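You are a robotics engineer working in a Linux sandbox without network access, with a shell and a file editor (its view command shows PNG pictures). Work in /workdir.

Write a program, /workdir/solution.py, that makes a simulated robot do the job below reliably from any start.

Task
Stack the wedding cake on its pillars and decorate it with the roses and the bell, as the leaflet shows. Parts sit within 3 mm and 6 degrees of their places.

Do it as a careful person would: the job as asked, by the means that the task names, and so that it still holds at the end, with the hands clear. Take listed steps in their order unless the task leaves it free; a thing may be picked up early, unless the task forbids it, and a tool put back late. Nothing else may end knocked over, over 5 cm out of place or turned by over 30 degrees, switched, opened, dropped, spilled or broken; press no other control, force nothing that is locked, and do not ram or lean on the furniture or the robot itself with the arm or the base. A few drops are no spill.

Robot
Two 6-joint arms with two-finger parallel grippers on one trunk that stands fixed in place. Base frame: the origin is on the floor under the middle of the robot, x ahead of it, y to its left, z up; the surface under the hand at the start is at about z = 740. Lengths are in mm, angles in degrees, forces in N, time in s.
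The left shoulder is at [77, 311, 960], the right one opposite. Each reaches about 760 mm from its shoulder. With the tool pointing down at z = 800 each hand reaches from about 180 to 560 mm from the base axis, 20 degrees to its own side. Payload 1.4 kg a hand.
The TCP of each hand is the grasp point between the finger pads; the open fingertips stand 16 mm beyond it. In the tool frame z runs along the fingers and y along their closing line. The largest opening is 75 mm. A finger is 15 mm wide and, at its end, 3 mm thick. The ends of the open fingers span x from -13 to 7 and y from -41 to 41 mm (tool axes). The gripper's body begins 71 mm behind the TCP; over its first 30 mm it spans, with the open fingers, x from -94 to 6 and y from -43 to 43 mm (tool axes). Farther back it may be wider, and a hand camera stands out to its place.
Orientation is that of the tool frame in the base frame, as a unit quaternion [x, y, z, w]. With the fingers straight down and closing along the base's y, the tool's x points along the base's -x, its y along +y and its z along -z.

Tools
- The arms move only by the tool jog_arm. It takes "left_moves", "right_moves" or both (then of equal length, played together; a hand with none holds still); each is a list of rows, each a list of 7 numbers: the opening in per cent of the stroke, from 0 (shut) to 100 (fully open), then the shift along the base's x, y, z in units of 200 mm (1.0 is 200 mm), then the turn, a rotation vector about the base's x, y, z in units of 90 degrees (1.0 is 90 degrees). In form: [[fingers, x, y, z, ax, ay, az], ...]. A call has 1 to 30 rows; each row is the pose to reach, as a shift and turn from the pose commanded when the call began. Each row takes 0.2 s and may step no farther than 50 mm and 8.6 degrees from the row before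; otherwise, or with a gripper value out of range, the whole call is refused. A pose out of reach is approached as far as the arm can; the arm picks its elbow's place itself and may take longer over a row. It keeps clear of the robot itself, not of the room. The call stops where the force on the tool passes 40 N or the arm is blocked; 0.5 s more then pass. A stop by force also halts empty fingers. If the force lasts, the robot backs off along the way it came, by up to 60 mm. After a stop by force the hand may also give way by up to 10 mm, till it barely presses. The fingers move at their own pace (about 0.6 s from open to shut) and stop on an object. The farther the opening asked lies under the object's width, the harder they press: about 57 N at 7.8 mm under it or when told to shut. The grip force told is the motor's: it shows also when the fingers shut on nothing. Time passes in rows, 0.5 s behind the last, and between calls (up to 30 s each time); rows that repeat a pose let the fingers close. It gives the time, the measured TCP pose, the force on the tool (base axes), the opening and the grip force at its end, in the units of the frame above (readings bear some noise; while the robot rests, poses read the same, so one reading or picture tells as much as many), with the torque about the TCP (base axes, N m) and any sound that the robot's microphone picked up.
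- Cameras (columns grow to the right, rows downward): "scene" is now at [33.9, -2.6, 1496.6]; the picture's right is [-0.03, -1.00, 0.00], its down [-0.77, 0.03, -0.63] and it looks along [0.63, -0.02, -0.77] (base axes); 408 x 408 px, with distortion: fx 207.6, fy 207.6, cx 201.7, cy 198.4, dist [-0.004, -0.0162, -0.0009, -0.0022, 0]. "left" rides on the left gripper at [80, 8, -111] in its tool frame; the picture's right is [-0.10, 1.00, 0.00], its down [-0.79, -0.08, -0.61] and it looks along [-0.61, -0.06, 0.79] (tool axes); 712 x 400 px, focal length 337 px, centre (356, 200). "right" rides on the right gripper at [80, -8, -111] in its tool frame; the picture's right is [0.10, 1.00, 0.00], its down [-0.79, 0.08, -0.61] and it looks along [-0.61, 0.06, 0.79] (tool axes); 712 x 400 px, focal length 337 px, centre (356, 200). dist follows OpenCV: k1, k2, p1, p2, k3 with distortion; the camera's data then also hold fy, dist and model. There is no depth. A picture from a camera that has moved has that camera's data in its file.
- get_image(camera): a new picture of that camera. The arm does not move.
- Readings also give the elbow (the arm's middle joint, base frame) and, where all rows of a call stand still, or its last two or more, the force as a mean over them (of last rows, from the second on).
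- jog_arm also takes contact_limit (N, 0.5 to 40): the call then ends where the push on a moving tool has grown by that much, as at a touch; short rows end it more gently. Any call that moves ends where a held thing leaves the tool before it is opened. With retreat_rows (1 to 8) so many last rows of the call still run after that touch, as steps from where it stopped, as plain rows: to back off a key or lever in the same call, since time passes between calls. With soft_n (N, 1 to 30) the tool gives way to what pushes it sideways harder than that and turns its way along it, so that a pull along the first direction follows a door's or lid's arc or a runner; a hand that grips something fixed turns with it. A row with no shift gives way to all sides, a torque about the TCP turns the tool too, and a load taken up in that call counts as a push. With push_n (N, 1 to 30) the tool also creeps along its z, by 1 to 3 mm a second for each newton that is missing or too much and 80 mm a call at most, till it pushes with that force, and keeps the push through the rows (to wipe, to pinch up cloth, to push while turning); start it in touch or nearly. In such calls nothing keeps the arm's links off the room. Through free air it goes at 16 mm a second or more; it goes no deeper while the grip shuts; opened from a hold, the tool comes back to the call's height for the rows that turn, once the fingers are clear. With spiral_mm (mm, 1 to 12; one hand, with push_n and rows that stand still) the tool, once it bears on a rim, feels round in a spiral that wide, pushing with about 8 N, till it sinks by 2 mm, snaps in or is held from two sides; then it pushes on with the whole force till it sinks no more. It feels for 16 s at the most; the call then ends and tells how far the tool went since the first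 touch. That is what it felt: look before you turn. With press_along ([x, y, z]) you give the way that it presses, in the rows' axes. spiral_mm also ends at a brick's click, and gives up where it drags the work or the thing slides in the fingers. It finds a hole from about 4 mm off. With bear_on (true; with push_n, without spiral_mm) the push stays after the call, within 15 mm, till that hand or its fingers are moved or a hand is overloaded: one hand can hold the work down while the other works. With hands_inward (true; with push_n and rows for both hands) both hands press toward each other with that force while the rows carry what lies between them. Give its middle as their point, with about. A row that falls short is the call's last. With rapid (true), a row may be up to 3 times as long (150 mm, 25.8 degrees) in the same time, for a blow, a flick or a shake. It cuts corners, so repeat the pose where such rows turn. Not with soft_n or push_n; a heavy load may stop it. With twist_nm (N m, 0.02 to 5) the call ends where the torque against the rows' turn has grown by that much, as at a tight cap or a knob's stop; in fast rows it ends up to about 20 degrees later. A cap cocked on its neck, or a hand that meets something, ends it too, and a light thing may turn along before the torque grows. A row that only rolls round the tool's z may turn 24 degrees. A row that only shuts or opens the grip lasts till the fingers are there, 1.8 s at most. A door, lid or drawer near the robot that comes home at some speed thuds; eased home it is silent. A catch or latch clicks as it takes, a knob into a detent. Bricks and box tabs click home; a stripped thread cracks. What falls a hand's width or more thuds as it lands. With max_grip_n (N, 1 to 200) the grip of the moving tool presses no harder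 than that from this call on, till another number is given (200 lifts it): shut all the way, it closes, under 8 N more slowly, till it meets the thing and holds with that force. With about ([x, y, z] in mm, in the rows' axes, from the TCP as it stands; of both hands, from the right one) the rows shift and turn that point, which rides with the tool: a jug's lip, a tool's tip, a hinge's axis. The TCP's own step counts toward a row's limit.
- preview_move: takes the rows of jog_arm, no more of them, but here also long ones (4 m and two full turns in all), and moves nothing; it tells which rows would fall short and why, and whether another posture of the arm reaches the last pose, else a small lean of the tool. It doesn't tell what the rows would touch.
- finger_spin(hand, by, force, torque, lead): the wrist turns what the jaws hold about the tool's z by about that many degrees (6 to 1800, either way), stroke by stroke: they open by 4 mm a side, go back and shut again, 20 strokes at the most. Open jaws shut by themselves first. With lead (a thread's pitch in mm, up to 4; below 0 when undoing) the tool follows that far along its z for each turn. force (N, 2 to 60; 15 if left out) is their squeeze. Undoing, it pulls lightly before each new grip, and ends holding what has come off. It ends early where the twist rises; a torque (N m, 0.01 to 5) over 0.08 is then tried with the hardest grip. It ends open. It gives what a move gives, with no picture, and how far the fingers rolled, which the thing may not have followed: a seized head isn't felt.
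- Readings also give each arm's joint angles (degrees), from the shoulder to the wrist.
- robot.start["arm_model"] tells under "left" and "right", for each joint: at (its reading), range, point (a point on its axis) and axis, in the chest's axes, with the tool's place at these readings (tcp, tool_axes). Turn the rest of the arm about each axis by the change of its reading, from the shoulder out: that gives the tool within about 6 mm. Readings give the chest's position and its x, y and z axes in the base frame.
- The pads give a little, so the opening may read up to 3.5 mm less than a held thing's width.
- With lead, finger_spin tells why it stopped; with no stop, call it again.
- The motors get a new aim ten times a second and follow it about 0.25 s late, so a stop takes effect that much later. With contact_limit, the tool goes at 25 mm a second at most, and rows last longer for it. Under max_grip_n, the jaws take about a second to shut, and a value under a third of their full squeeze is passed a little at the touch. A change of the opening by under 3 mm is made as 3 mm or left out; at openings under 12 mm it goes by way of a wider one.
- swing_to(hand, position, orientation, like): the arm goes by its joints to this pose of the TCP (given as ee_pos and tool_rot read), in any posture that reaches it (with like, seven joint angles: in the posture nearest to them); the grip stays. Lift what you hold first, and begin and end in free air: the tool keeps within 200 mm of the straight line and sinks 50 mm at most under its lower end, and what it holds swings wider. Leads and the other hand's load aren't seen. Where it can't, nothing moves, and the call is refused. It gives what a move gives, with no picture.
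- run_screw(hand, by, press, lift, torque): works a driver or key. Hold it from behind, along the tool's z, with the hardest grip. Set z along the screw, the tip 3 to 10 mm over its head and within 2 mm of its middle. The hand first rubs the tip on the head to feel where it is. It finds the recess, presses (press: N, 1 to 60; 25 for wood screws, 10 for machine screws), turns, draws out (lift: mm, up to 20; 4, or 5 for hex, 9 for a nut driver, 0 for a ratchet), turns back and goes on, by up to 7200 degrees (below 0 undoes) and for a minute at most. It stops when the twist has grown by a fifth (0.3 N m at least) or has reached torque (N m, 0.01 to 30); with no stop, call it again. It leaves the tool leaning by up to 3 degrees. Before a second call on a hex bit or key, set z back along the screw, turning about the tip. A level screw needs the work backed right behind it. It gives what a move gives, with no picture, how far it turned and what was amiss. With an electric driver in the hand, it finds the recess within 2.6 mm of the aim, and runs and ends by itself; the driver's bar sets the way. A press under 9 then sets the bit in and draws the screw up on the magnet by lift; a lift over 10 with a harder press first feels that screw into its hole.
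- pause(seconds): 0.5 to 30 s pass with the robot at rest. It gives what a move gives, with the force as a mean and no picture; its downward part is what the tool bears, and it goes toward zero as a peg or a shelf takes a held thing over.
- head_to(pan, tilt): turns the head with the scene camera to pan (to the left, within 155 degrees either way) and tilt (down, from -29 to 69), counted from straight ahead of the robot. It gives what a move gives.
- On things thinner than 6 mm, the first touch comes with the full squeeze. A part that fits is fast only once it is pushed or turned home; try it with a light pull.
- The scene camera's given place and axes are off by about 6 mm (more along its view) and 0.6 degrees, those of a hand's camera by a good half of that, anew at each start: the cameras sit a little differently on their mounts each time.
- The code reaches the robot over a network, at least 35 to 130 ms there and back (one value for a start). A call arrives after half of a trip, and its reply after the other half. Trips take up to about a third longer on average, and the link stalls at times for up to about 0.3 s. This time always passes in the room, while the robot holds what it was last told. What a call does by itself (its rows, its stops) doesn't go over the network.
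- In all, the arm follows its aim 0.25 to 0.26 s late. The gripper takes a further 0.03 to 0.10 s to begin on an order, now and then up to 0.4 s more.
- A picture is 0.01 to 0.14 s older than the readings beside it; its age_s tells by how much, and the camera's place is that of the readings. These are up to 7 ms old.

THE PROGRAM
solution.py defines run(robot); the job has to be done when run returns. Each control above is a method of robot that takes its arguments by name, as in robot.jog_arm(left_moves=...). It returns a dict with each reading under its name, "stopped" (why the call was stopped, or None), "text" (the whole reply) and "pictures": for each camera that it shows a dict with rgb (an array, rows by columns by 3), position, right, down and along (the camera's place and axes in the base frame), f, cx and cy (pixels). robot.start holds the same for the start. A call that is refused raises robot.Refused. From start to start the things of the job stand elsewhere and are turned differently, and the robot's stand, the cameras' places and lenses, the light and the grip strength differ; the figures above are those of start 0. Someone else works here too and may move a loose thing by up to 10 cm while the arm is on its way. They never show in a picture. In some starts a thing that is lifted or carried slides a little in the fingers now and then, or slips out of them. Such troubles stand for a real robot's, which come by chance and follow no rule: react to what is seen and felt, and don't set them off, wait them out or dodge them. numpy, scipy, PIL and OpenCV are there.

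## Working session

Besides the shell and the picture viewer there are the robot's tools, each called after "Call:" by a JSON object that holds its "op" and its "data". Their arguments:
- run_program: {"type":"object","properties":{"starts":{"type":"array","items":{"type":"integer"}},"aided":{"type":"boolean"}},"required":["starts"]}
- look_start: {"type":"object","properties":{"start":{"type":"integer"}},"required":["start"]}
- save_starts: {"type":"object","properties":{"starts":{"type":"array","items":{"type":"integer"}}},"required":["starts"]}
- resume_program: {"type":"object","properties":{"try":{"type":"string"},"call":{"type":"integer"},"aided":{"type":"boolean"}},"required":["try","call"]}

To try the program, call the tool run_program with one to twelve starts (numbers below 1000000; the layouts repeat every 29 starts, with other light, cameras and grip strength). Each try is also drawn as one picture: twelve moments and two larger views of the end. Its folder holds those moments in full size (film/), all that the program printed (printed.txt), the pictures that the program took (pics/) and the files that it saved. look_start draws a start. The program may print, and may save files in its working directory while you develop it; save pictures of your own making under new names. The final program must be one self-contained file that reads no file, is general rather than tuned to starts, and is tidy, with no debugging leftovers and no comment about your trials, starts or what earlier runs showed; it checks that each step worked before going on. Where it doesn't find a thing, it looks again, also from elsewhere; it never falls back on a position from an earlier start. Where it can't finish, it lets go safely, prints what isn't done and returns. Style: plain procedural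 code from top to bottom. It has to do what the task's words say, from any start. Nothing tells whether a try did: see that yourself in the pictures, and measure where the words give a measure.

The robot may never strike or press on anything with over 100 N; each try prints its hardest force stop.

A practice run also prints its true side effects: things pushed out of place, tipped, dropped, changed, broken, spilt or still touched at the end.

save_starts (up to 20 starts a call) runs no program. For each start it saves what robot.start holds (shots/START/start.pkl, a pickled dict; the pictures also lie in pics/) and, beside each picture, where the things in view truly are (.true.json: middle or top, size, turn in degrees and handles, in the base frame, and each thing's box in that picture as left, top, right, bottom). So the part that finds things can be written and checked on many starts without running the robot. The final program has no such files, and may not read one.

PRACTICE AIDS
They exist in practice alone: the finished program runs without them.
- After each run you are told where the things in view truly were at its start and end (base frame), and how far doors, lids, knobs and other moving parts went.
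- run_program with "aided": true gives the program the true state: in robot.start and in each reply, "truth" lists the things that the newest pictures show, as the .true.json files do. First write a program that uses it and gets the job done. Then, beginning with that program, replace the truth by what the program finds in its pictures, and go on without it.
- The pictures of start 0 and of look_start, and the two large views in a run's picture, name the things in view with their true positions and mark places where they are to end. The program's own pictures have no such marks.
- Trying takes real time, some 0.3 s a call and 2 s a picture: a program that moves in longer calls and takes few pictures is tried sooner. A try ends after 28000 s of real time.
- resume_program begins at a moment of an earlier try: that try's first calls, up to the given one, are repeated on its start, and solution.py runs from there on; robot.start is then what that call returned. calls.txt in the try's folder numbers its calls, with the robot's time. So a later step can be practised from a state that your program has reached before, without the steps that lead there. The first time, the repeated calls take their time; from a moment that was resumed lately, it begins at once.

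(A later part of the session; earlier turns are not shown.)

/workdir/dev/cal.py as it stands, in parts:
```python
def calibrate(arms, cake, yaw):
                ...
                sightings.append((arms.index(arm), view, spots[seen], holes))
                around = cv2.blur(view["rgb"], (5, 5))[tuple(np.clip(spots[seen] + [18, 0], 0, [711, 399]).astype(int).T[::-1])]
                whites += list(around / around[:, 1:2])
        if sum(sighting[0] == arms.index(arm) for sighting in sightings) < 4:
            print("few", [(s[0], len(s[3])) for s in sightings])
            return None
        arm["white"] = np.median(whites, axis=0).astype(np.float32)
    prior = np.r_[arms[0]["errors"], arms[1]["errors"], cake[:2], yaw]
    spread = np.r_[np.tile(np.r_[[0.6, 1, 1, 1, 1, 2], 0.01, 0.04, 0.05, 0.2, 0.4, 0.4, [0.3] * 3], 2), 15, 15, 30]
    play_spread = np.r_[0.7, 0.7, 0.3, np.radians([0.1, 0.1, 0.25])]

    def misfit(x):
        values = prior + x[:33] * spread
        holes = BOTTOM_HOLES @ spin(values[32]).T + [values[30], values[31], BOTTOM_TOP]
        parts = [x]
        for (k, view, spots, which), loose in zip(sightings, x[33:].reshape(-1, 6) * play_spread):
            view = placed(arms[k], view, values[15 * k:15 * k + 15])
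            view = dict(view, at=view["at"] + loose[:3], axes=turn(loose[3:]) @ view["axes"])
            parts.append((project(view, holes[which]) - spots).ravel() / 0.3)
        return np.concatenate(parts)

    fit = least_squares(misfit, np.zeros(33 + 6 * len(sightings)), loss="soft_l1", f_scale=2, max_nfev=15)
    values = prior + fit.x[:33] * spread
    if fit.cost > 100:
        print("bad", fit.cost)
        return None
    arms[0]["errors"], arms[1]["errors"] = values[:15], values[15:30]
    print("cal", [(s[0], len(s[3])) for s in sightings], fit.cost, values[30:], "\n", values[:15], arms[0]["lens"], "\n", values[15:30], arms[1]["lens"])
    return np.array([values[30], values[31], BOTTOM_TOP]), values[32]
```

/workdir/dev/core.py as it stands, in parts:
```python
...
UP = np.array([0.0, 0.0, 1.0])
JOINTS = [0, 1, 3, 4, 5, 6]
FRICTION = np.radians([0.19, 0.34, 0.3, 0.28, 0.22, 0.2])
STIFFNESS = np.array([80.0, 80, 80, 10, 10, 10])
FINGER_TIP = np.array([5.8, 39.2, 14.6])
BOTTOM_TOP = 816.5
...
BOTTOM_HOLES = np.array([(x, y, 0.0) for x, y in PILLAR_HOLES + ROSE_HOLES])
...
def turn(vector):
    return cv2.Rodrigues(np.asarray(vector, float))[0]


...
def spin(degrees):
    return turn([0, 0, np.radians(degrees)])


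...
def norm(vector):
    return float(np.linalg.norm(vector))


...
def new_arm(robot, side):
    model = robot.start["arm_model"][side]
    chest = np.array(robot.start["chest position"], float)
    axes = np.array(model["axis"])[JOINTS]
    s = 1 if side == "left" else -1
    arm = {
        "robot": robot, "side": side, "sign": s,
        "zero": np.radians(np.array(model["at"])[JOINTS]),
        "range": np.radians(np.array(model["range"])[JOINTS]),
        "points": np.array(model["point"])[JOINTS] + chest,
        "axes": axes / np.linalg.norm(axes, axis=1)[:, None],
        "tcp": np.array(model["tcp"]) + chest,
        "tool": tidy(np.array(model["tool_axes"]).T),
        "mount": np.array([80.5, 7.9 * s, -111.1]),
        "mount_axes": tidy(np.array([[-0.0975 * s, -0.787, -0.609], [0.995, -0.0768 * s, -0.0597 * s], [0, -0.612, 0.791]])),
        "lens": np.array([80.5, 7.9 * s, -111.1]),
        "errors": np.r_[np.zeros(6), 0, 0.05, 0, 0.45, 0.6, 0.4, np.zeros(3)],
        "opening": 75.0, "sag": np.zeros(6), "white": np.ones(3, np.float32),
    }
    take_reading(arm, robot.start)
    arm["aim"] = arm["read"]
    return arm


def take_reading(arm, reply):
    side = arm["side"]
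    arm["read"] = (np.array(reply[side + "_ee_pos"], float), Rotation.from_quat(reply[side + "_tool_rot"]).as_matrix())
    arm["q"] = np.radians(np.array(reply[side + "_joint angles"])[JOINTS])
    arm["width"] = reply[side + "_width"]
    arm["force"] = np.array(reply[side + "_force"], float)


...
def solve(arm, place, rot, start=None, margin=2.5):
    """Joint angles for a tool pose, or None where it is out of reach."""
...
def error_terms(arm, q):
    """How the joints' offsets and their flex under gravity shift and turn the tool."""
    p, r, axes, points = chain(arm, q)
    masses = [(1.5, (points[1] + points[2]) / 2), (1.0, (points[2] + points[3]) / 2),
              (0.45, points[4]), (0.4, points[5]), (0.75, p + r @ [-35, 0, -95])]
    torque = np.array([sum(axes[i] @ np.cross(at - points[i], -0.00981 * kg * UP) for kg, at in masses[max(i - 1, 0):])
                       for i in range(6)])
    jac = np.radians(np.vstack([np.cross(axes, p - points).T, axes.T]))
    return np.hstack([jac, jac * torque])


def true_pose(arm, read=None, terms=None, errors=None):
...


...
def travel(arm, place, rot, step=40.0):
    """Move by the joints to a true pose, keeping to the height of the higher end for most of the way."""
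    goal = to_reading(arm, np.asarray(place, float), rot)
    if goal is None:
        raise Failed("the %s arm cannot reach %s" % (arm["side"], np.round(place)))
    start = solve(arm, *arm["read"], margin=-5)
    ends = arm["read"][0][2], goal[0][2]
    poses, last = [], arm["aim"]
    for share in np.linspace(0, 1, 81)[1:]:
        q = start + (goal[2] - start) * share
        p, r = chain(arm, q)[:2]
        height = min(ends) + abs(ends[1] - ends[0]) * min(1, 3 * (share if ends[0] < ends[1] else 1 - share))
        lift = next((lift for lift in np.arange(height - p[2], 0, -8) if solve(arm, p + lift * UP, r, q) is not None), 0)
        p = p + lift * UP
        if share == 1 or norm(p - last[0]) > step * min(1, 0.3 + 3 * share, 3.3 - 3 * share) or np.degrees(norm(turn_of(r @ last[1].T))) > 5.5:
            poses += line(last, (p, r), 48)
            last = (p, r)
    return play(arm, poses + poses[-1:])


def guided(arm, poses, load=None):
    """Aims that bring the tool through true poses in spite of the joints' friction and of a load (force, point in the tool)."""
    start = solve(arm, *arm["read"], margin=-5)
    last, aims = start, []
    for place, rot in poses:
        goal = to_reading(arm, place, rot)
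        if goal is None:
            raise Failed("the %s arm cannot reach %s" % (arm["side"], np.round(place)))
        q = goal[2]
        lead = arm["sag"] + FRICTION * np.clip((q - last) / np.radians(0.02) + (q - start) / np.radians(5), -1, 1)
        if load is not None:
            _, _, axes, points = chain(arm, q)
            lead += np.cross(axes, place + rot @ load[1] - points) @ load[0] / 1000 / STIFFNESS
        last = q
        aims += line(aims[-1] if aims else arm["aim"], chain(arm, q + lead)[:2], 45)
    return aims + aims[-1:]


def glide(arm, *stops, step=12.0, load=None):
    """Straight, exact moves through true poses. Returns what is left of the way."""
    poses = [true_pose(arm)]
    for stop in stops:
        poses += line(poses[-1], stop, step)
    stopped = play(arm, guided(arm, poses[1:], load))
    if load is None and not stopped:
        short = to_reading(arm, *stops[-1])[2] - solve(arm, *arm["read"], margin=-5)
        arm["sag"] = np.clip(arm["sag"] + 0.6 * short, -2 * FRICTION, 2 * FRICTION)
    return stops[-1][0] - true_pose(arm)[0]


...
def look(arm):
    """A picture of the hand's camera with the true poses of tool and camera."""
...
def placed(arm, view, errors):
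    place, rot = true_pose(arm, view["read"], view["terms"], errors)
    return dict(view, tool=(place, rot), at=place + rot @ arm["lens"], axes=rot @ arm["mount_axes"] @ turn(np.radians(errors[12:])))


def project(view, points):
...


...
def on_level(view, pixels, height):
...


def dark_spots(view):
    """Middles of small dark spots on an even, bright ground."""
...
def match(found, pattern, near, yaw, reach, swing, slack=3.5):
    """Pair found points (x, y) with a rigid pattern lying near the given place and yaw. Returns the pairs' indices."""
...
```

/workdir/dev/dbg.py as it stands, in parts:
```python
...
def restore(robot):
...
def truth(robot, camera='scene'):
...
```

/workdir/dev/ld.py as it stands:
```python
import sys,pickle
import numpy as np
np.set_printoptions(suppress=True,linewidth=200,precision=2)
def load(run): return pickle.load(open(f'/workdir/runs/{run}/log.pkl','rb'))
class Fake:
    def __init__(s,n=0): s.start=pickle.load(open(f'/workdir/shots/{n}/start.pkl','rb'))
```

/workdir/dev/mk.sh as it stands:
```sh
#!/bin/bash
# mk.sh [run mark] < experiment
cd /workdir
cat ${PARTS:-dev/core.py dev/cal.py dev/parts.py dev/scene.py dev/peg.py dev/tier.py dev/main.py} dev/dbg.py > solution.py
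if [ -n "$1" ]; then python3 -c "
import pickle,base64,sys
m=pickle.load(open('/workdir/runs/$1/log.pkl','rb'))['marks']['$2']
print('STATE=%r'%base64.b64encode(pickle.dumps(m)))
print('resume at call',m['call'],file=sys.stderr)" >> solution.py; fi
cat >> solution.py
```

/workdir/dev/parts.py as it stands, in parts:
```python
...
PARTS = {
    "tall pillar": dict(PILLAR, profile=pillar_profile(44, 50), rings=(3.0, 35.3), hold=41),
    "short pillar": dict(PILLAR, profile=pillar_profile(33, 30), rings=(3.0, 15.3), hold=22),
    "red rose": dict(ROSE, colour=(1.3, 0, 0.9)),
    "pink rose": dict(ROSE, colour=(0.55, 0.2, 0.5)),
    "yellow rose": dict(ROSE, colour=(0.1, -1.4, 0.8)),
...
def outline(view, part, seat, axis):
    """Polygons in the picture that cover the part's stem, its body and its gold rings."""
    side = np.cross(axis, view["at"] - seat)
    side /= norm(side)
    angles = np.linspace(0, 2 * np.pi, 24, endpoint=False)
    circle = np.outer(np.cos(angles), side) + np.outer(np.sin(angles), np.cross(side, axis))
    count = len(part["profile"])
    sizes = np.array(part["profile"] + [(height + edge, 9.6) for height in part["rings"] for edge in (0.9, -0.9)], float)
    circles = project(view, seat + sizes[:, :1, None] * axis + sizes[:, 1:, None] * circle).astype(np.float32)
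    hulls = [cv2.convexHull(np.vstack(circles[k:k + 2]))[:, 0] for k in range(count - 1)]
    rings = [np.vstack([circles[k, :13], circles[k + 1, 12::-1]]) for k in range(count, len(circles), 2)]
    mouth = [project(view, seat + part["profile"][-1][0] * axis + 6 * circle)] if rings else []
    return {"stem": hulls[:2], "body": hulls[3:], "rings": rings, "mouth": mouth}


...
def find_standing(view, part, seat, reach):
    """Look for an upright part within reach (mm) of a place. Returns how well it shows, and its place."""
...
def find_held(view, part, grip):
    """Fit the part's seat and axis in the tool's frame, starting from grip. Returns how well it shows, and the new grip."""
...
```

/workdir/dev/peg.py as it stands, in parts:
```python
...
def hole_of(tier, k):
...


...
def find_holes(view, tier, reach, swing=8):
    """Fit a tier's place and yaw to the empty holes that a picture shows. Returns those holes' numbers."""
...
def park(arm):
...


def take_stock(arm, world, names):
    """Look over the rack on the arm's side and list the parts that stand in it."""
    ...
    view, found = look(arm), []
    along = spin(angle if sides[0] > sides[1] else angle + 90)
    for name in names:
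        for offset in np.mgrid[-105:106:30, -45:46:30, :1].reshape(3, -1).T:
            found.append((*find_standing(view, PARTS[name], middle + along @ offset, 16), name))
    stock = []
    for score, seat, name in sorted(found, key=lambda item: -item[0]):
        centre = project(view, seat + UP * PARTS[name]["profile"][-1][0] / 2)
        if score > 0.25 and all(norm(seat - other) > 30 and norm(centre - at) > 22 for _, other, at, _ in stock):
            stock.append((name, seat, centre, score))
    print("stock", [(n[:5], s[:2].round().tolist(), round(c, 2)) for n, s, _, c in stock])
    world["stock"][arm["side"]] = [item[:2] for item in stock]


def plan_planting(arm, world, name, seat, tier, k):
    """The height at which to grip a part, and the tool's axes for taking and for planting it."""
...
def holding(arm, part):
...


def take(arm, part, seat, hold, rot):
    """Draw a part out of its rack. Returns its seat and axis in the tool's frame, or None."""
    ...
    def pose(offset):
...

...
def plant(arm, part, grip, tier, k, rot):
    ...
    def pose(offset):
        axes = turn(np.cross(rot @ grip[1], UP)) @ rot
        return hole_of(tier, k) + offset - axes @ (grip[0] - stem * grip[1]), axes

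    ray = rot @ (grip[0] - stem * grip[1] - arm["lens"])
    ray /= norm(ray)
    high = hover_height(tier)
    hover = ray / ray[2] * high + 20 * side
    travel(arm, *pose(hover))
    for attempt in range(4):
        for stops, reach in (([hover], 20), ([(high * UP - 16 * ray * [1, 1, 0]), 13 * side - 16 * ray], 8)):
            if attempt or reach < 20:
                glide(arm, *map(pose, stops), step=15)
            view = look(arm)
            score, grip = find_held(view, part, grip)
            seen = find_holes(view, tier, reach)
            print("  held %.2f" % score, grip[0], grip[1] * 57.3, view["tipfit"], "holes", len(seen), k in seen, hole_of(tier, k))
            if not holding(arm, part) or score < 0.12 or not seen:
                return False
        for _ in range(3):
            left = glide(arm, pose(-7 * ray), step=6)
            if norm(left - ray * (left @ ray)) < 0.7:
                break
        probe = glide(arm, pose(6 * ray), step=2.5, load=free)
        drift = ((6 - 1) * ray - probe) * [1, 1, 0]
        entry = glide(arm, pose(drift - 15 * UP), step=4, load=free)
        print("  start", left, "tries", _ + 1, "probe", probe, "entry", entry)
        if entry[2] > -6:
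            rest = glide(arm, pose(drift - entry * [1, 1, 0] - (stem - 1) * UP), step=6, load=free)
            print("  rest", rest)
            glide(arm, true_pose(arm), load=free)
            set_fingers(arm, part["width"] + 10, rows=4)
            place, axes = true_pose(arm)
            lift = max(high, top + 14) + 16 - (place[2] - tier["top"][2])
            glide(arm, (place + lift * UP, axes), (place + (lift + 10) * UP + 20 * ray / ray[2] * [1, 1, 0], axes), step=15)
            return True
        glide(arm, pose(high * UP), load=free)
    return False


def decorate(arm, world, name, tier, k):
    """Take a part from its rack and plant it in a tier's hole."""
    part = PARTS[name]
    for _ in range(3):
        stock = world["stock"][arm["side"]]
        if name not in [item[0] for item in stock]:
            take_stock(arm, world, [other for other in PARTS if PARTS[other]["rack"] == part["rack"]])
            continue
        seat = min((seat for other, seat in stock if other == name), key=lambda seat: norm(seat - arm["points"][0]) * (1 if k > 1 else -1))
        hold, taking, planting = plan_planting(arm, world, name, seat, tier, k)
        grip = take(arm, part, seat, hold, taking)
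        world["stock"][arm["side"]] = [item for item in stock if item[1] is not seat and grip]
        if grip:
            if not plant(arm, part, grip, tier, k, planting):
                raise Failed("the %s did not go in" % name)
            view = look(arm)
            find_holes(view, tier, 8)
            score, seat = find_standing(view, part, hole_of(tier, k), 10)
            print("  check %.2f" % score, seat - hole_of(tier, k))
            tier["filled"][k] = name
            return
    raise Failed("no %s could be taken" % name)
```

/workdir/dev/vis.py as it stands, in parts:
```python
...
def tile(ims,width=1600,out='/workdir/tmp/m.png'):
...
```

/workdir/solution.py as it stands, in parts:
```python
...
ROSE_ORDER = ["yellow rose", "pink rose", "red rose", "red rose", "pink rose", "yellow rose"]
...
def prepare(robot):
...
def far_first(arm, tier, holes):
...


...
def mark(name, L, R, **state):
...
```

View /workdir/tmp/m.png

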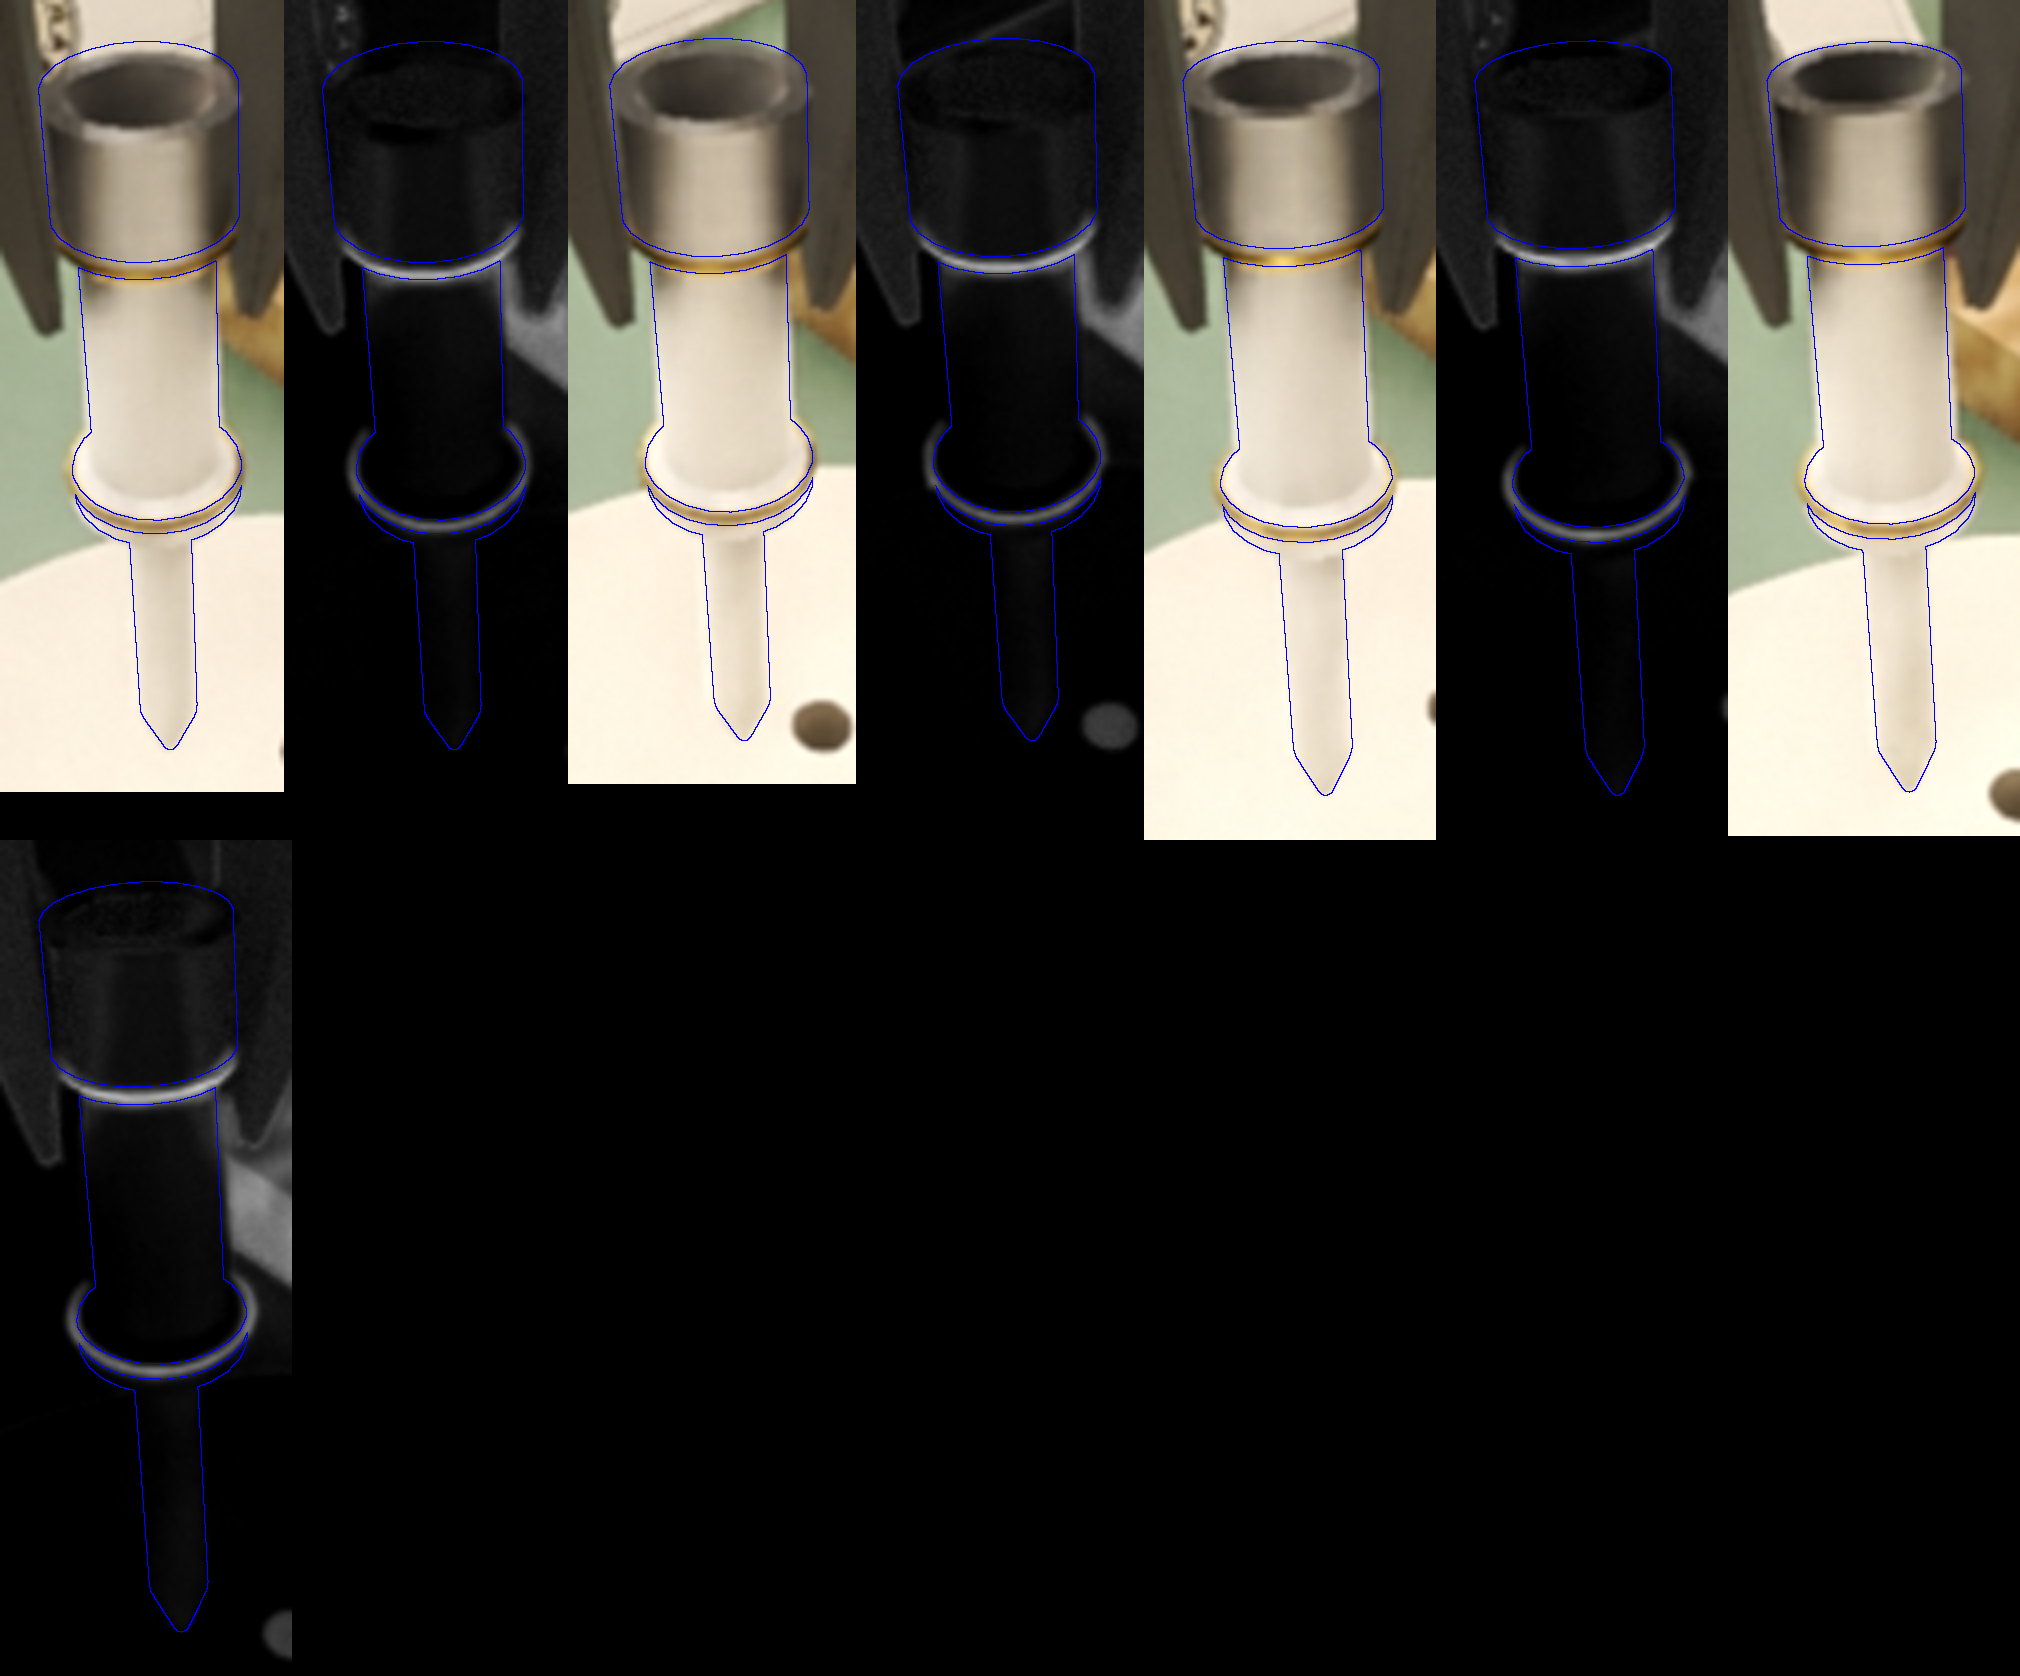

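```bash
cd /workdir; cat > dev/an_back.py <<'E'
import sys; sys.path.insert(0,'/workdir/dev')
from ld import *
exec(open('/workdir/dev/core.py').read())
run=sys.argv[1]
D=load(run); M=D['marks'][sys.argv[2]]
arms={'left':dict(M['L']),'right':dict(M['R'])}
B=M['state']['W']['tiers']['bottom']
last={}; S=[]; slack={'left':np.zeros(6),'right':np.zeros(6)}
for l in D['log']:
    if l['kind']=='play':
        if l['side'] in last: slack[l['side']]=np.clip(slack[l['side']]+(l['q']-last[l['side']]['q'])/np.radians(.12),-1,1)
        last[l['side']]=l
    if l['kind']=='view' and l['call']<int(sys.argv[3]):
        a=arms[l['side']]; p=last[l['side']]; a['q']=p['q']
        lag=solve(a,*p['aim'],margin=-5)-solve(a,*p['read'],margin=-5)
        v=placed(a,dict(l['view'],rgb=l['view']['rgb'].astype(np.float32)),a['errors'])
        sp=dark_spots(v)
        if not len(sp): continue
        seen,holes=match(on_level(v,sp,BOTTOM_TOP),BOTTOM_HOLES,B['top'],B['yaw'],10,8)
        if len(seen)>=2:
            st=slack[l['side']].copy() if l['tag']=='calibrate' else np.clip(lag/FRICTION*2,-1,1)
            S.append((l['side']=='left',v,sp[seen],holes,st,l['call']))
A=[arms['right'],arms['left']]
prior=np.r_[new_arm(Fake(0),'left')['errors'],new_arm(Fake(0),'left')['errors'],B['top'][:2],B['yaw'],np.zeros(6)]
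for bs in ([0]*6,[1,0,0,0,0,0],[1]*6):
    spread=np.r_[np.tile(np.r_[[0.6,1,1,1,1,2],0.01,0.04,0.05,0.2,0.4,0.4,[0.3]*3],2),15,15,30,np.array(bs)*.2]
    def mis(x,pr=False):
        val=prior+x*spread; H=BOTTOM_HOLES@spin(val[32]).T+[val[30],val[31],BOTTOM_TOP]; P=[x]
        for k,v,sp,w,st,c in S:
            e=val[15*k:15*k+15].copy(); e[:6]-=val[33:]*st
            r=project(placed(A[k],v,e),H[w])-sp; P.append(r.ravel()/.3)
            if pr: print(c,r.mean(0),end=' ')
        return np.concatenate(P)
    f=least_squares(mis,np.zeros(39),loss='soft_l1',f_scale=2); print(f.cost,(prior+f.x*spread)[33:],f.fun[39:].std()*.3); mis(f.x,True); print()
E
python3 dev/an_back.py 020_start0 ready 30;python3 dev/an_back.py 020_start0 ready 80
```

```text
101.0514034204401 [0. 0. 0. 0. 0. 0.] 0.2837418058350704
7 [-0.11 -0.3 ] 9 [0.03 0.12] 11 [0.38 0.4 ] 13 [-0.22 -0.1 ] 15 [-0.01 -0.08] 19 [-0.1  -0.04] 21 [-0.13  0.04] 23 [0.34 0.2 ] 25 [-0.04 -0.1 ] 27 [-0.07 -0.13] 
60.95266457492312 [0.09 0.   0.   0.   0.   0.  ] 0.2502793164841403
7 [-0.16 -0.23] 9 [-0.02  0.07] 11 [0.77 0.18] 13 [-0.26 -0.02] 15 [-0.05  0.  ] 19 [0.   0.06] 21 [ 0.01 -0.06] 23 [-0.06 -0.05] 25 [0.07 0.03] 27 [-0.04  0.02] 
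49.00212887200368 [0.12 0.   0.   0.   0.06 0.03] 0.20777075267608178
7 [-0.07 -0.14] 9 [-0.06  0.01] 11 [0.49 0.09] 13 [-0.23  0.02] 15 [-0.01 -0.01] 19 [-0.13  0.17] 21 [ 0.02 -0.09] 23 [ 0.17 -0.11] 25 [-0.02  0.06] 27 [-0.06 -0.02] 
303.10820470081137 [0. 0. 0. 0. 0. 0.] 0.6131159681891979
7 [-0.26 -0.33] 9 [0.13 0.14] 11 [0.44 0.25] 13 [-0.15 -0.08] 15 [-0.08 -0.02] 19 [-0.6  -0.06] 21 [ 0.25 -0.11] 23 [0.61 0.44] 25 [ 0.49 -0.06] 27 [-0.48 -0.38] 43 [2.84 0.05] 45 [-1.31 -0.51] 51 [-1.89 -0.56] 53 [-0.06  0.21] 72 [0.65 0.2 ] 74 [-1.72  0.58] 
138.53436808505006 [0.11 0.   0.   0.   0.   0.  ] 0.37620666293695404
7 [-0.24 -0.17] 9 [-0.    0.05] 11 [0.94 0.07] 13 [-0.18 -0.02] 15 [-0.11  0.07] 19 [-0.12  0.06] 21 [ 0.2  -0.16] 23 [ 0.06 -0.02] 25 [ 0.36 -0.05] 27 [-0.34  0.05] 43 [0.25 0.12] 45 [-0.64 -0.36] 51 [-0.81 -0.61] 53 [0.31 0.19] 72 [-0.29 -0.03] 74 [0.05 0.95] 
133.45021843671572 [ 0.11  0.01 -0.01  0.    0.01  0.01] 0.3605637572194423
7 [-0.23 -0.12] 9 [-0.01  0.02] 11 [ 0.85 -0.02] 13 [-0.16  0.03] 15 [-0.11  0.07] 19 [-0.14  0.12] 21 [ 0.2  -0.18] 23 [ 0.12 -0.11] 25 [0.28 0.03] 27 [-0.32  0.01] 43 [ 0.3  -0.16] 45 [-0.57 -0.07] 51 [-0.81 -0.5 ] 53 [ 0.27 -0.02] 72 [-0.32  0.05] 74 [0.05 0.93] 
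```

```bash
cd /workdir; python3 - <<'E'
s=open('dev/core.py').read()
s=s.replace('''np.r_[np.zeros(6), 0, 0.05, 0, 0.45, 0.6, 0.4, np.zeros(3)],
        "opening": 75.0,''','''np.r_[np.zeros(6), 0, 0.05, 0, 0.45, 0.6, 0.4, BACKLASH, np.zeros(3)],
        "q": np.zeros(6), "slack": 0.0, "opening": 75.0,''')
s=s.replace('STIFFNESS =','BACKLASH = 0.11\nSTIFFNESS =')
s=s.replace('''    arm["q"] = np.radians(np.array(reply[side + "_joint angles"])[JOINTS])
''','''    q = solve(arm, *arm["read"], np.radians(np.array(reply[side + "_joint angles"])[JOINTS]), margin=-9)
    arm["slack"] = float(np.clip(arm["slack"] + np.degrees(q[0] - arm["q"][0]) / arm["errors"][12], -1, 1))
    arm["q"] = q
''')
s=s.replace('''    """How the joints' offsets and their flex under gravity shift and turn the tool."""''','''    """How the joints' offsets, their flex under gravity and the first joint's backlash shift and turn the tool."""''')
s=s.replace('return np.hstack([jac, jac * torque])','return np.c_[jac, jac * torque, -jac[:, 0] * arm["slack"]]')
s=s.replace('[:12]','[:13]').replace('errors[12:]','errors[13:]')
s=s.replace('start = solve(arm, *arm["read"], margin=-5)\n    ends','start = arm["q"]\n    ends')
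s=s.replace('''    start = solve(arm, *arm["read"], margin=-5)
    last, aims = start, []''','''    last, aims = arm["q"], []''')
s=s.replace('''        lead = arm["sag"] + FRICTION * np.clip((q - last) / np.radians(0.02) + (q - start) / np.radians(5), -1, 1)
''','''        way = np.clip((q - last) / np.radians(0.02) + (q - arm["q"]) / np.radians(5), -1, 1)
        lead = arm["sag"] + FRICTION * way
        lead[0] += np.radians(arm["errors"][12]) * (way[0] - arm["slack"])
''')
s=s.replace('[2] - solve(arm, *arm["read"], margin=-5)','[2] - arm["q"]')
open('dev/core.py','w').write(s)
s=open('dev/cal.py').read()
s=s.replace('0.2, 0.4, 0.4, [0.3] * 3]','0.2, 0.4, 0.4, 0.025, [0.3] * 3]').replace('np.r_[0.7, 0.7, 0.3, np.radians([0.1, 0.1, 0.25])]','np.r_[0.4, 0.4, 0.3, np.radians([0.1, 0.1, 0.15])]')
s=s.replace(':33]',':35]').replace('33:]','35:]').replace('33 +','35 +').replace('values[32]','values[34]').replace('values[31]','values[33]').replace('values[30]','values[32]').replace('15 * k:15 * k + 15','16 * k:16 * k + 16').replace('values[:15]','values[:16]').replace('values[15:30]','values[16:32]').replace('values[30:]','values[32:]')
open('dev/cal.py','w').write(s)
s=open('dev/peg.py').read()
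a=s.index('    travel(arm, *pose(hover))'); b=s.index('        if entry[2] > -6:')
s=s[:a]+'''    travel(arm, *pose(hover))
    for attempt in range(7):
        view = look(arm)
        score, grip = find_held(view, part, grip)
        seen = find_holes(view, tier, 8 if attempt else 20)
        print("  held %.2f" % score, grip[0], grip[1] * 57.3, view["tipfit"], "holes", len(seen), k in seen, hole_of(tier, k))
        if not holding(arm, part) or score < 0.12 or not seen:
            return False
        if attempt == 0:
            glide(arm, pose(high * UP), step=15)
            glide(arm, pose(16 * UP))
            continue
        for _ in range(3):
            left = glide(arm, pose(-7 * ray), step=6)
            if norm(left - ray * (left @ ray)) < 0.6:
                break
        look(arm, "axis")
        probe = glide(arm, pose(6 * ray), step=2.5, load=free)
        drift = (5 * ray - probe) * [1, 1, 0]
        entry = glide(arm, pose(drift - 15 * UP), step=4, load=free) if probe[2] > -3.5 else -15 * UP
        print("  start", left, "tries", _ + 1, "probe", probe, "entry", entry)
'''+s[b:]
s=s.replace('''        glide(arm, pose(high * UP), load=free)
    return False''','''        glide(arm, pose(24 * UP), load=free)
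        glide(arm, pose(16 * UP))
    return False''')
s=s.replace('if score > 0.25 and all','if score > 0.35 and all')
s=s.replace('''            score, seat = find_standing(view, part, hole_of(tier, k), 10)''','''            score, seat = find_standing(view, part, hole_of(tier, k), 8)''')
open('dev/peg.py','w').write(s)
s=open('dev/parts.py').read()
s=s.replace('(height + edge, 9.6)','(height + edge, 9.9)')
open('dev/parts.py','w').write(s)
E
dev/mk.sh <<'E'
def experiment(robot):
    L,R,W=prepare(robot); mark('ready',L,R,W=W); B=W['tiers']['bottom']
    for k in far_first(L,B,range(4)): decorate(L,W,'tall pillar',B,k)
    park(L); mark('pillars',L,R,W=W)
    for k in range(6): decorate(R,W,ROSE_ORDER[k],B,4+k)
    park(R); mark('roses',L,R,W=W)
E
python3 - <<'E'
import sys; sys.path.insert(0,'/workdir/dev')
from ld import *
exec(open('/workdir/solution.py').read())
for n in range(3):
    F=Fake(n)
    for s in ('left','right'):
        a=new_arm(F,s); print(np.degrees(a['q']),F.start[s+'_joint angles'],a['slack'])
E
```

```text
[-31.81   5.07  98.26  76.1   90.72 -31.7 ] [-31.8, 5.2, 0.0, 98.1, 76.2, 90.7, -31.7] -1.0
[-34.79   4.52  98.92  76.    90.6  -34.68] [-34.8, 4.5, 0.0, 98.9, 76.0, 90.6, -34.7] -1.0
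[-32.05   4.05  99.11  76.22  90.56 -31.84] [-32.0, 4.1, 0.0, 99.0, 76.2, 90.6, -31.9] -1.0
[-34.19   4.65  98.65  76.03  90.79 -33.96] [-34.2, 4.7, 0.0, 98.6, 76.1, 90.8, -34.0] -1.0
[-30.43   5.58  93.45  81.08  90.73 -30.43] [-30.4, 5.5, 0.0, 93.5, 81.0, 90.7, -30.5] -1.0
[30.45 15.   86.42 78.76 89.63 30.44] [30.5, 15.1, 0.0, 86.3, 78.9, 89.7, 30.5] 1.0
```

```bash
cd /workdir; python3 - <<'E'
s=open('dev/core.py').read()
s=s.replace('''    q = solve(arm, *arm["read"], np.radians(np.array(reply[side + "_joint angles"])[JOINTS]), margin=-9)
''','''    rounded = np.radians(np.array(reply[side + "_joint angles"])[JOINTS])
    q = solve(arm, *arm["read"], rounded, margin=-9)
    q = rounded if q is None else q
''')
open('dev/core.py','w').write(s)
E
dev/mk.sh <<'E'
def experiment(robot):
    L,R,W=prepare(robot); mark('ready',L,R,W=W); B=W['tiers']['bottom']
    for k in far_first(L,B,range(4)): decorate(L,W,'tall pillar',B,k)
    park(L); mark('pillars',L,R,W=W)
    for k in range(6): decorate(R,W,ROSE_ORDER[k],B,4+k)
    park(R); mark('roses',L,R,W=W)
E
```

```text
(no output)
```

Call:
{"op": "run_program", "data": {"starts": [0]}}

```text
start 0: the program crashed; ended at 279 s after 207 calls; force stops 0; side effects: wc rose5 is still touched; picture: runs/021_start0/film.png
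truly, at the start (base frame, mm): bottom tier middle [407.0, -27.0, 778.0], turned -91.0 degrees; middle tier middle [357.0, 212.0, 773.0], turned -93.0 degrees; top tier middle [365.0, -219.0, 768.0], turned -110.0 degrees; bell topper middle [486.0, -406.0, 778.0], turned -105.0 degrees; tall pillar middle [593.0, 307.0, 793.0], turned -83.0 degrees; short pillar middle [539.0, 300.0, 788.0], turned -83.0 degrees; tall pillar middle [599.0, 255.0, 793.0], turned -83.0 degrees; short pillar middle [546.0, 248.0, 788.0], turned -83.0 degrees; tall pillar middle [606.0, 204.0, 793.0], turned -83.0 degrees; short pillar middle [552.0, 197.0, 788.0], turned -83.0 degrees; tall pillar middle [612.0, 152.0, 793.0], turned -83.0 degrees; short pillar middle [559.0, 145.0, 788.0], turned -83.0 degrees; rose pick middle [575.0, -306.0, 770.0], turned -105.0 degrees; rose pick middle [502.0, -348.0, 770.0], turned -105.0 degrees; rose pick middle [533.0, -232.0, 770.0], turned -105.0 degrees; rose pick middle [560.0, -364.0, 770.0], turned -105.0 degrees
truly, at the end (base frame, mm): bottom tier middle [407.0, -27.0, 778.0], turned -91.0 degrees; middle tier middle [357.0, 212.0, 773.0], turned -93.0 degrees; top tier middle [365.0, -219.0, 768.0], turned -110.0 degrees; bell topper middle [486.0, -406.0, 778.0], turned -105.0 degrees; tall pillar middle [374.0, -58.0, 820.0], turned -128.0 degrees; short pillar middle [539.0, 300.0, 788.0], turned -83.0 degrees; tall pillar middle [375.0, 7.0, 820.0], turned -116.0 degrees; short pillar middle [546.0, 248.0, 788.0], turned -83.0 degrees; tall pillar middle [440.0, 5.0, 820.0], turned -106.0 degrees; short pillar middle [552.0, 197.0, 788.0], turned -83.0 degrees; tall pillar middle [439.0, -60.0, 820.0], turned -99.0 degrees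; short pillar middle [559.0, 145.0, 788.0], turned -83.0 degrees; rose pick middle [533.0, -232.0, 770.0], turned -105.0 degrees; rose pick middle [591.0, -248.0, 770.0], turned -105.0 degrees; rose pick middle [397.0, 55.0, 854.0], turned -88.0 degrees; pillar rack middle [576.0, 226.0, 765.0], turned -83.0 degrees
]
  rest [ 0.27  0.09 -0.19]
  check 0.15 [ 0.81 -0.13  0.  ]
MARK pillars 142
stock [('red r', [559.0, -364.0], 0.82), ('yello', [517.0, -291.0], 0.79), ('red r', [532.0, -234.0], 0.77), ('yello', [574.0, -307.0], 0.77), ('pink ', [502.0, -349.0], 0.77), ('pink ', [589.0, -250.0], 0.69), ('bell', [486.0, -406.0], 0.67)]
plan yellow rose 4 room 3.8 hold 17 pitch 24
  stand 0.63 [ 516.82 -291.97  770.  ]
  stand 0.67 [ 516.09 -292.66  770.  ]
  took 26.3 [ 7.47  0.   17.57]
  held 0.41 [ 7.42 -0.53 17.94] [-23.08  -0.44 -52.44] (0.9, array([0.56, 0.31])) holes 2 False [396.77  52.3  817.25]
  held 0.38 [ 7.71 -0.54 17.57] [-23.54  -0.62 -52.24] (0.91, array([ 0.31, -0.56])) holes 2 True [396.9   51.98 816.16]
  start [0.11 0.07 0.61] tries 2 probe [-2.14 -1.55 -5.76] entry [ -0.  -0. -15.]
  held 0.38 [ 9.88 -0.78 15.54] [-26.18  -0.7  -50.96] (0.96, array([ 0.56, -3.44])) holes 2 True [396.53  52.68 816.11]
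  start [ 1.45 -0.28  0.36] tries 3 probe [-2.8  -2.33 -5.65] entry [ -0.  -0. -15.]
  held 0.37 [11.93 -1.06 12.83] [-28.97  -1.27 -49.42] (0.88, array([ 1.31, -3.81])) holes 2 True [397.1   52.19 816.12]
  start [-0.13 -0.06 -1.89] tries 3 probe [-2.68 -2.81 -6.75] entry [ -0.  -0. -15.]
  held 0.35 [11.93 -1.7  12.95] [-28.96  -1.21 -49.43] (0.85, array([ 1.81, -3.56])) holes 1 True [396.44  52.42 816.11]
  start [ 0.83 -0.33  0.88] tries 3 probe [-1.22  0.28 -4.08] entry [ -0.  -0. -15.]
  held 0.34 [11.26 -0.52 12.23] [-28.98  -1.32 -49.41] (0.75, array([-0.56, -5.31])) holes 2 True [396.72  52.36 815.78]
  start [-0.19  0.95 -0.39] tries 3 probe [ 0.23 -0.13 -1.14] entry [-1.25 -0.66 -7.68]
  held 0.33 [11.13 -0.63 12.17] [-28.98  -1.31 -49.41] (0.69, array([-0.31, -5.31])) holes 1 True [397.08  52.39 815.79]
  start [-0.33 -0.47  0.21] tries 3 probe [ 0.8  -0.3  -1.44] entry [-0.69 -1.14 -8.29]
Traceback (most recent call last):
  File "solution.py", line 945, in run
    try: experiment(Counted(robot))
         ~~~~~~~~~~^^^^^^^^^^^^^^^^
  File "solution.py", line 951, in experiment
    for k in range(6): decorate(R,W,ROSE_ORDER[k],B,4+k)
                       ~~~~~~~~^^^^^^^^^^^^^^^^^^^^^^^^^
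  File "solution.py", line 837, in decorate
    raise Failed("the %s did not go in" % name)
<run_path>.Failed: the yellow rose did not go in
```

```bash
cd /workdir; head -42 runs/021_start0/printed.txt | cut -c1-170; cat > dev/zoom.py <<'E'
import sys; sys.path.insert(0,'/workdir/dev')
from ld import *
import cv2,re
# zoom.py run tagregex x0 y0 x1 y1 scale cols [first last]  (flipped picture coordinates)
run,rx=sys.argv[1:3]; x0,y0,x1,y1=map(int,sys.argv[3:7]); z=float(sys.argv[7]); cols=int(sys.argv[8])
V=[(i,l) for i,l in enumerate([l for l in load(run)['log'] if l['kind']=='view']) if re.search(rx,'%s %s'%(l['side'],l['tag']))]
if len(sys.argv)>9: V=[v for v in V if int(sys.argv[9])<=v[0]<=int(sys.argv[10])]
ims=[]
for i,l in V:
    im=cv2.resize(l['view']['rgb'][::-1,::-1,::-1][y0:y1,x0:x1].copy(),None,fx=z,fy=z,interpolation=cv2.INTER_CUBIC)
    cv2.putText(im,'%d %s'%(i,l['tag']),(4,14),0,0.5,(255,0,0),1); ims.append(im)
while len(ims)%cols: ims.append(np.zeros_like(ims[0]))
cv2.imwrite('/workdir/tmp/m.png',np.vstack([np.hstack(ims[i:i+cols]) for i in range(0,len(ims),cols)]))
E
python3 dev/zoom.py 021_start0 'right (plant|axis)' 300 190 400 350 2.2 7
```

```text
cal [(0, 9), (0, 8), (0, 9), (0, 10), (0, 9), (1, 9), (1, 8), (1, 9), (1, 10), (1, 9)] 10.839385998939388 [408.84 -26.58  -1.04] 
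 [ 0.12 -0.48  0.02 -0.57  0.84  1.84 -0.    0.07 -0.    0.36  0.59  0.4   0.11  0.12 -0.07  0.02] [  85.48   -9.79 -113.1 ] 
 [-0.73  0.15 -0.3   0.69 -0.3   1.03 -0.    0.06 -0.01  0.39  0.51  0.4   0.11 -0.22  0.05 -0.08] [  74.44    9.81 -104.06]
MARK ready 29
stock [('short', [543.0, 254.0], 0.75), ('short', [549.0, 204.0], 0.75), ('short', [537.0, 305.0], 0.73), ('tall ', [595.0, 261.0], 0.63), ('short', [555.0, 154.0], 0.61)
plan tall pillar 1 room 7.5 hold 41 pitch 27
  stand 0.44 [606.06 161.25 790.  ]
  stand 0.40 [606.13 161.2  790.  ]
  took 18.2 [16.63 -0.   33.59]
  held 0.35 [13.27 -1.39 37.96] [-25.59   1.47 -51.25] (0.97, array([-1.56, -4.19])) holes 2 True [441.46 -58.54 816.15]
  held 0.34 [12.43 -1.46 40.32] [-26.1    1.87 -50.97] (0.93, array([-1.06, -2.69])) holes 2 True [441.48 -58.01 815.66]
  start [-0.48  0.68  0.53] tries 1 probe [-1.66  1.3  -5.84] entry [ -0.  -0. -15.]
  held 0.34 [12.63 -1.49 40.7 ] [-26.37   1.95 -50.83] (0.96, array([-1.19, -0.44])) holes 2 True [441.3  -58.57 815.33]
  start [0.04 0.56 0.09] tries 1 probe [-1.17  1.24 -5.68] entry [ -0.  -0. -15.]
  held 0.33 [12.81 -1.45 41.31] [-27.75   1.7  -50.1 ] (0.97, array([-0.69, -2.31])) holes 2 True [441.33 -58.45 815.69]
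  start [-0.39 -0.21 -0.18] tries 3 probe [-0.13  0.88 -2.67] entry [-0.17  0.07 -0.81]
  rest [ 0.21  0.33 -1.94]
  check 0.37 [ 0.96 -0.56  0.  ]
plan tall pillar 0 room 8.0 hold 41 pitch 24
  stand 0.56 [599.06 211.16 790.  ]
  stand 0.47 [598.64 210.62 790.  ]
  took 17.6 [13.56 -0.   33.98]
  held 0.32 [11.16 -0.93 37.52] [-22.41   1.21 -52.72] (0.97, array([-1.19, -3.06])) holes 4 True [442.28   7.06 815.77]
  held 0.31 [10.52 -1.01 39.38] [-22.76   1.4  -52.57] (0.95, array([-0.69, -2.06])) holes 4 True [442.46   6.91 815.09]
  start [ 0.48  0.26 -0.35] tries 2 probe [-0.46  0.42 -1.66] entry [ 0.13  0.73 -0.39]
  rest [ -0.37   2.03 -13.31]
  check 0.17 [0.54 0.28 0.  ]
plan tall pillar 2 room 8.0 hold 41 pitch 24
  stand 0.54 [584.49 313.67 790.  ]
  stand 0.51 [584.06 314.29 790.  ]
  took 17.9 [14.94  0.   35.4 ]
  held 0.32 [12.82 -0.81 39.05] [-22.93   1.19 -52.5 ] (0.93, array([-1.19, -3.56])) holes 4 True [377.13 -59.07 817.11]
  held 0.32 [12.24 -0.83 40.97] [-23.57   1.03 -52.22] (0.9, array([-0.69, -2.56])) holes 3 True [376.34 -58.83 816.98]
  start [ 0.42  0.58 -0.54] tries 3 probe [ 0.57  0.18 -1.87] entry [-0.6   0.13 -1.06]
  rest [ 0.3   0.47 -6.2 ]
  check 0.17 [ 0.42 -0.03  0.  ]
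plan tall pillar 3 room 8.0 hold 41 pitch 24
  stand 0.55 [591.32 262.77 790.  ]
  stand 0.51 [591.56 262.72 790.  ]
  took 17.4 [13.9  -0.   33.63]
  held 0.30 [11.26 -0.16 37.26] [-20.93   0.34 -53.34] (0.96, array([-0.31, -1.44])) holes 6 True [377.94   6.97 817.37]
  held 0.32 [10.65 -0.21 38.83] [-21.51   0.37 -53.11] (0.9, array([-0.31, -2.19])) holes 3 True [377.86   7.5  816.89]
```

View /workdir/tmp/m.png

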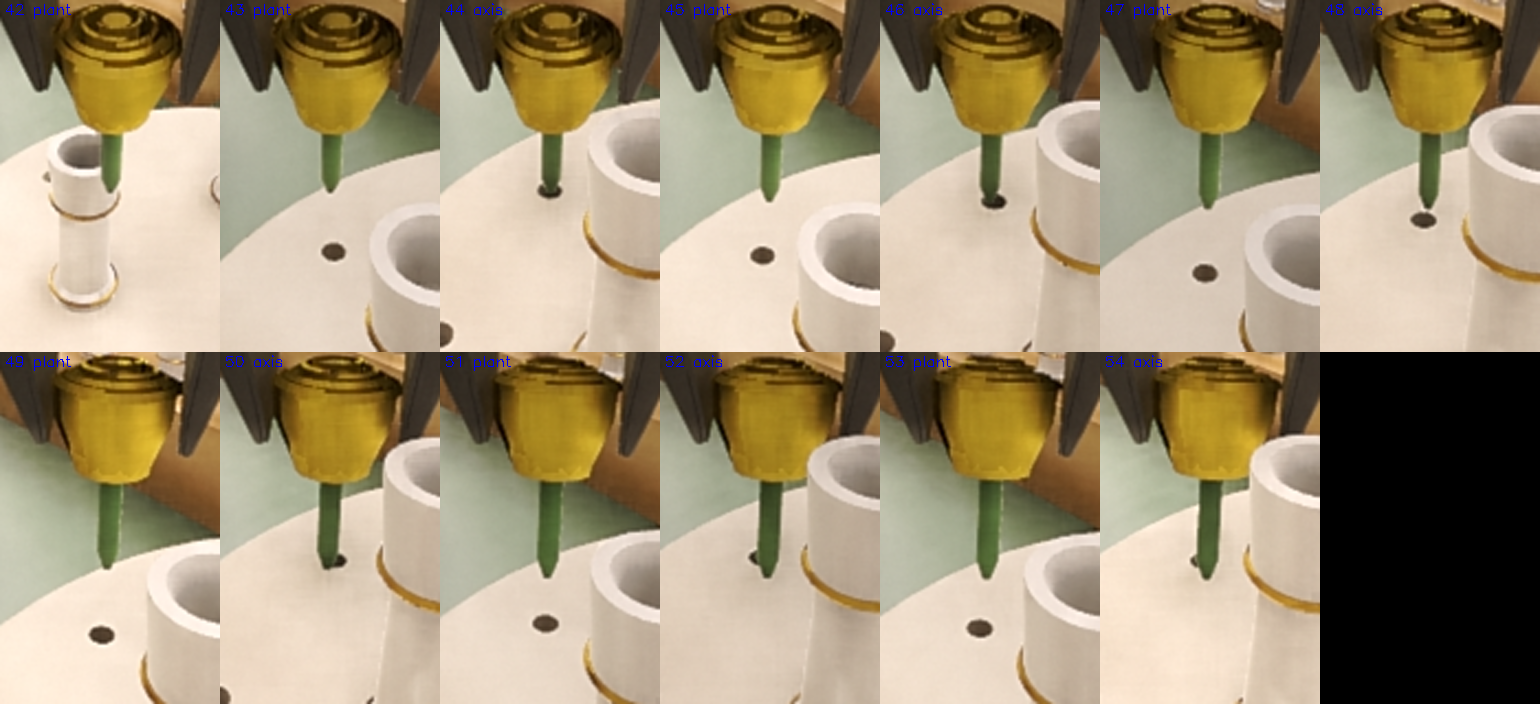

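```bash
cd /workdir; dev/mk.sh 021_start0 pillars <<'E'
def experiment(robot):
    L,R,S=restore(robot); W=S['W']; B=W['tiers']['bottom']; arm=R; name='yellow rose'; part=PARTS[name]; k=4
    take_stock(R,W,[o for o in PARTS if PARTS[o]['rack']==770])
    seat=[s for n,s in W['stock']['right'] if n==name][0]
    hold,taking,rot=plan_planting(arm,W,name,seat,B,k)
    grip=take(arm,part,seat,hold,taking); stem=22
    def pose(offset):
        axes = turn(np.cross(rot @ grip[1], UP)) @ rot
        return hole_of(B, k) + offset - axes @ (grip[0] - stem * grip[1]), axes
    ray = rot @ (grip[0] - stem * grip[1] - arm["lens"]); ray/=norm(ray)
    travel(arm,*pose(64*UP)); glide(arm,pose(16*UP))
    v=look(arm); sc,grip=find_held(v,part,grip); print(find_holes(v,B,10),grip,v['tipfit'],ray,hole_of(B,k))
    mark('held',L,R,W=W,grip=grip,rot=rot)
    def tip():
        p,r=true_pose(arm); return p+r@(grip[0]-stem*grip[1])-hole_of(B,k)
    free=(np.zeros(3),np.zeros(3))
    for d in (-10,-10,-7,-5,-3,-1,1,3):
        glide(arm,pose(d*ray),step=3,load=None if d<-6 else free); look(arm,'s%d'%d); t=tip(); print(d,t,'along %.2f'%(t@ray),'off',t-ray*(t@ray),[x['centre'] for x in truth(robot,'right') if 'rose p' in x['name'] and x['centre'][2]>800])
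E
```

```text
resume at call 142
```

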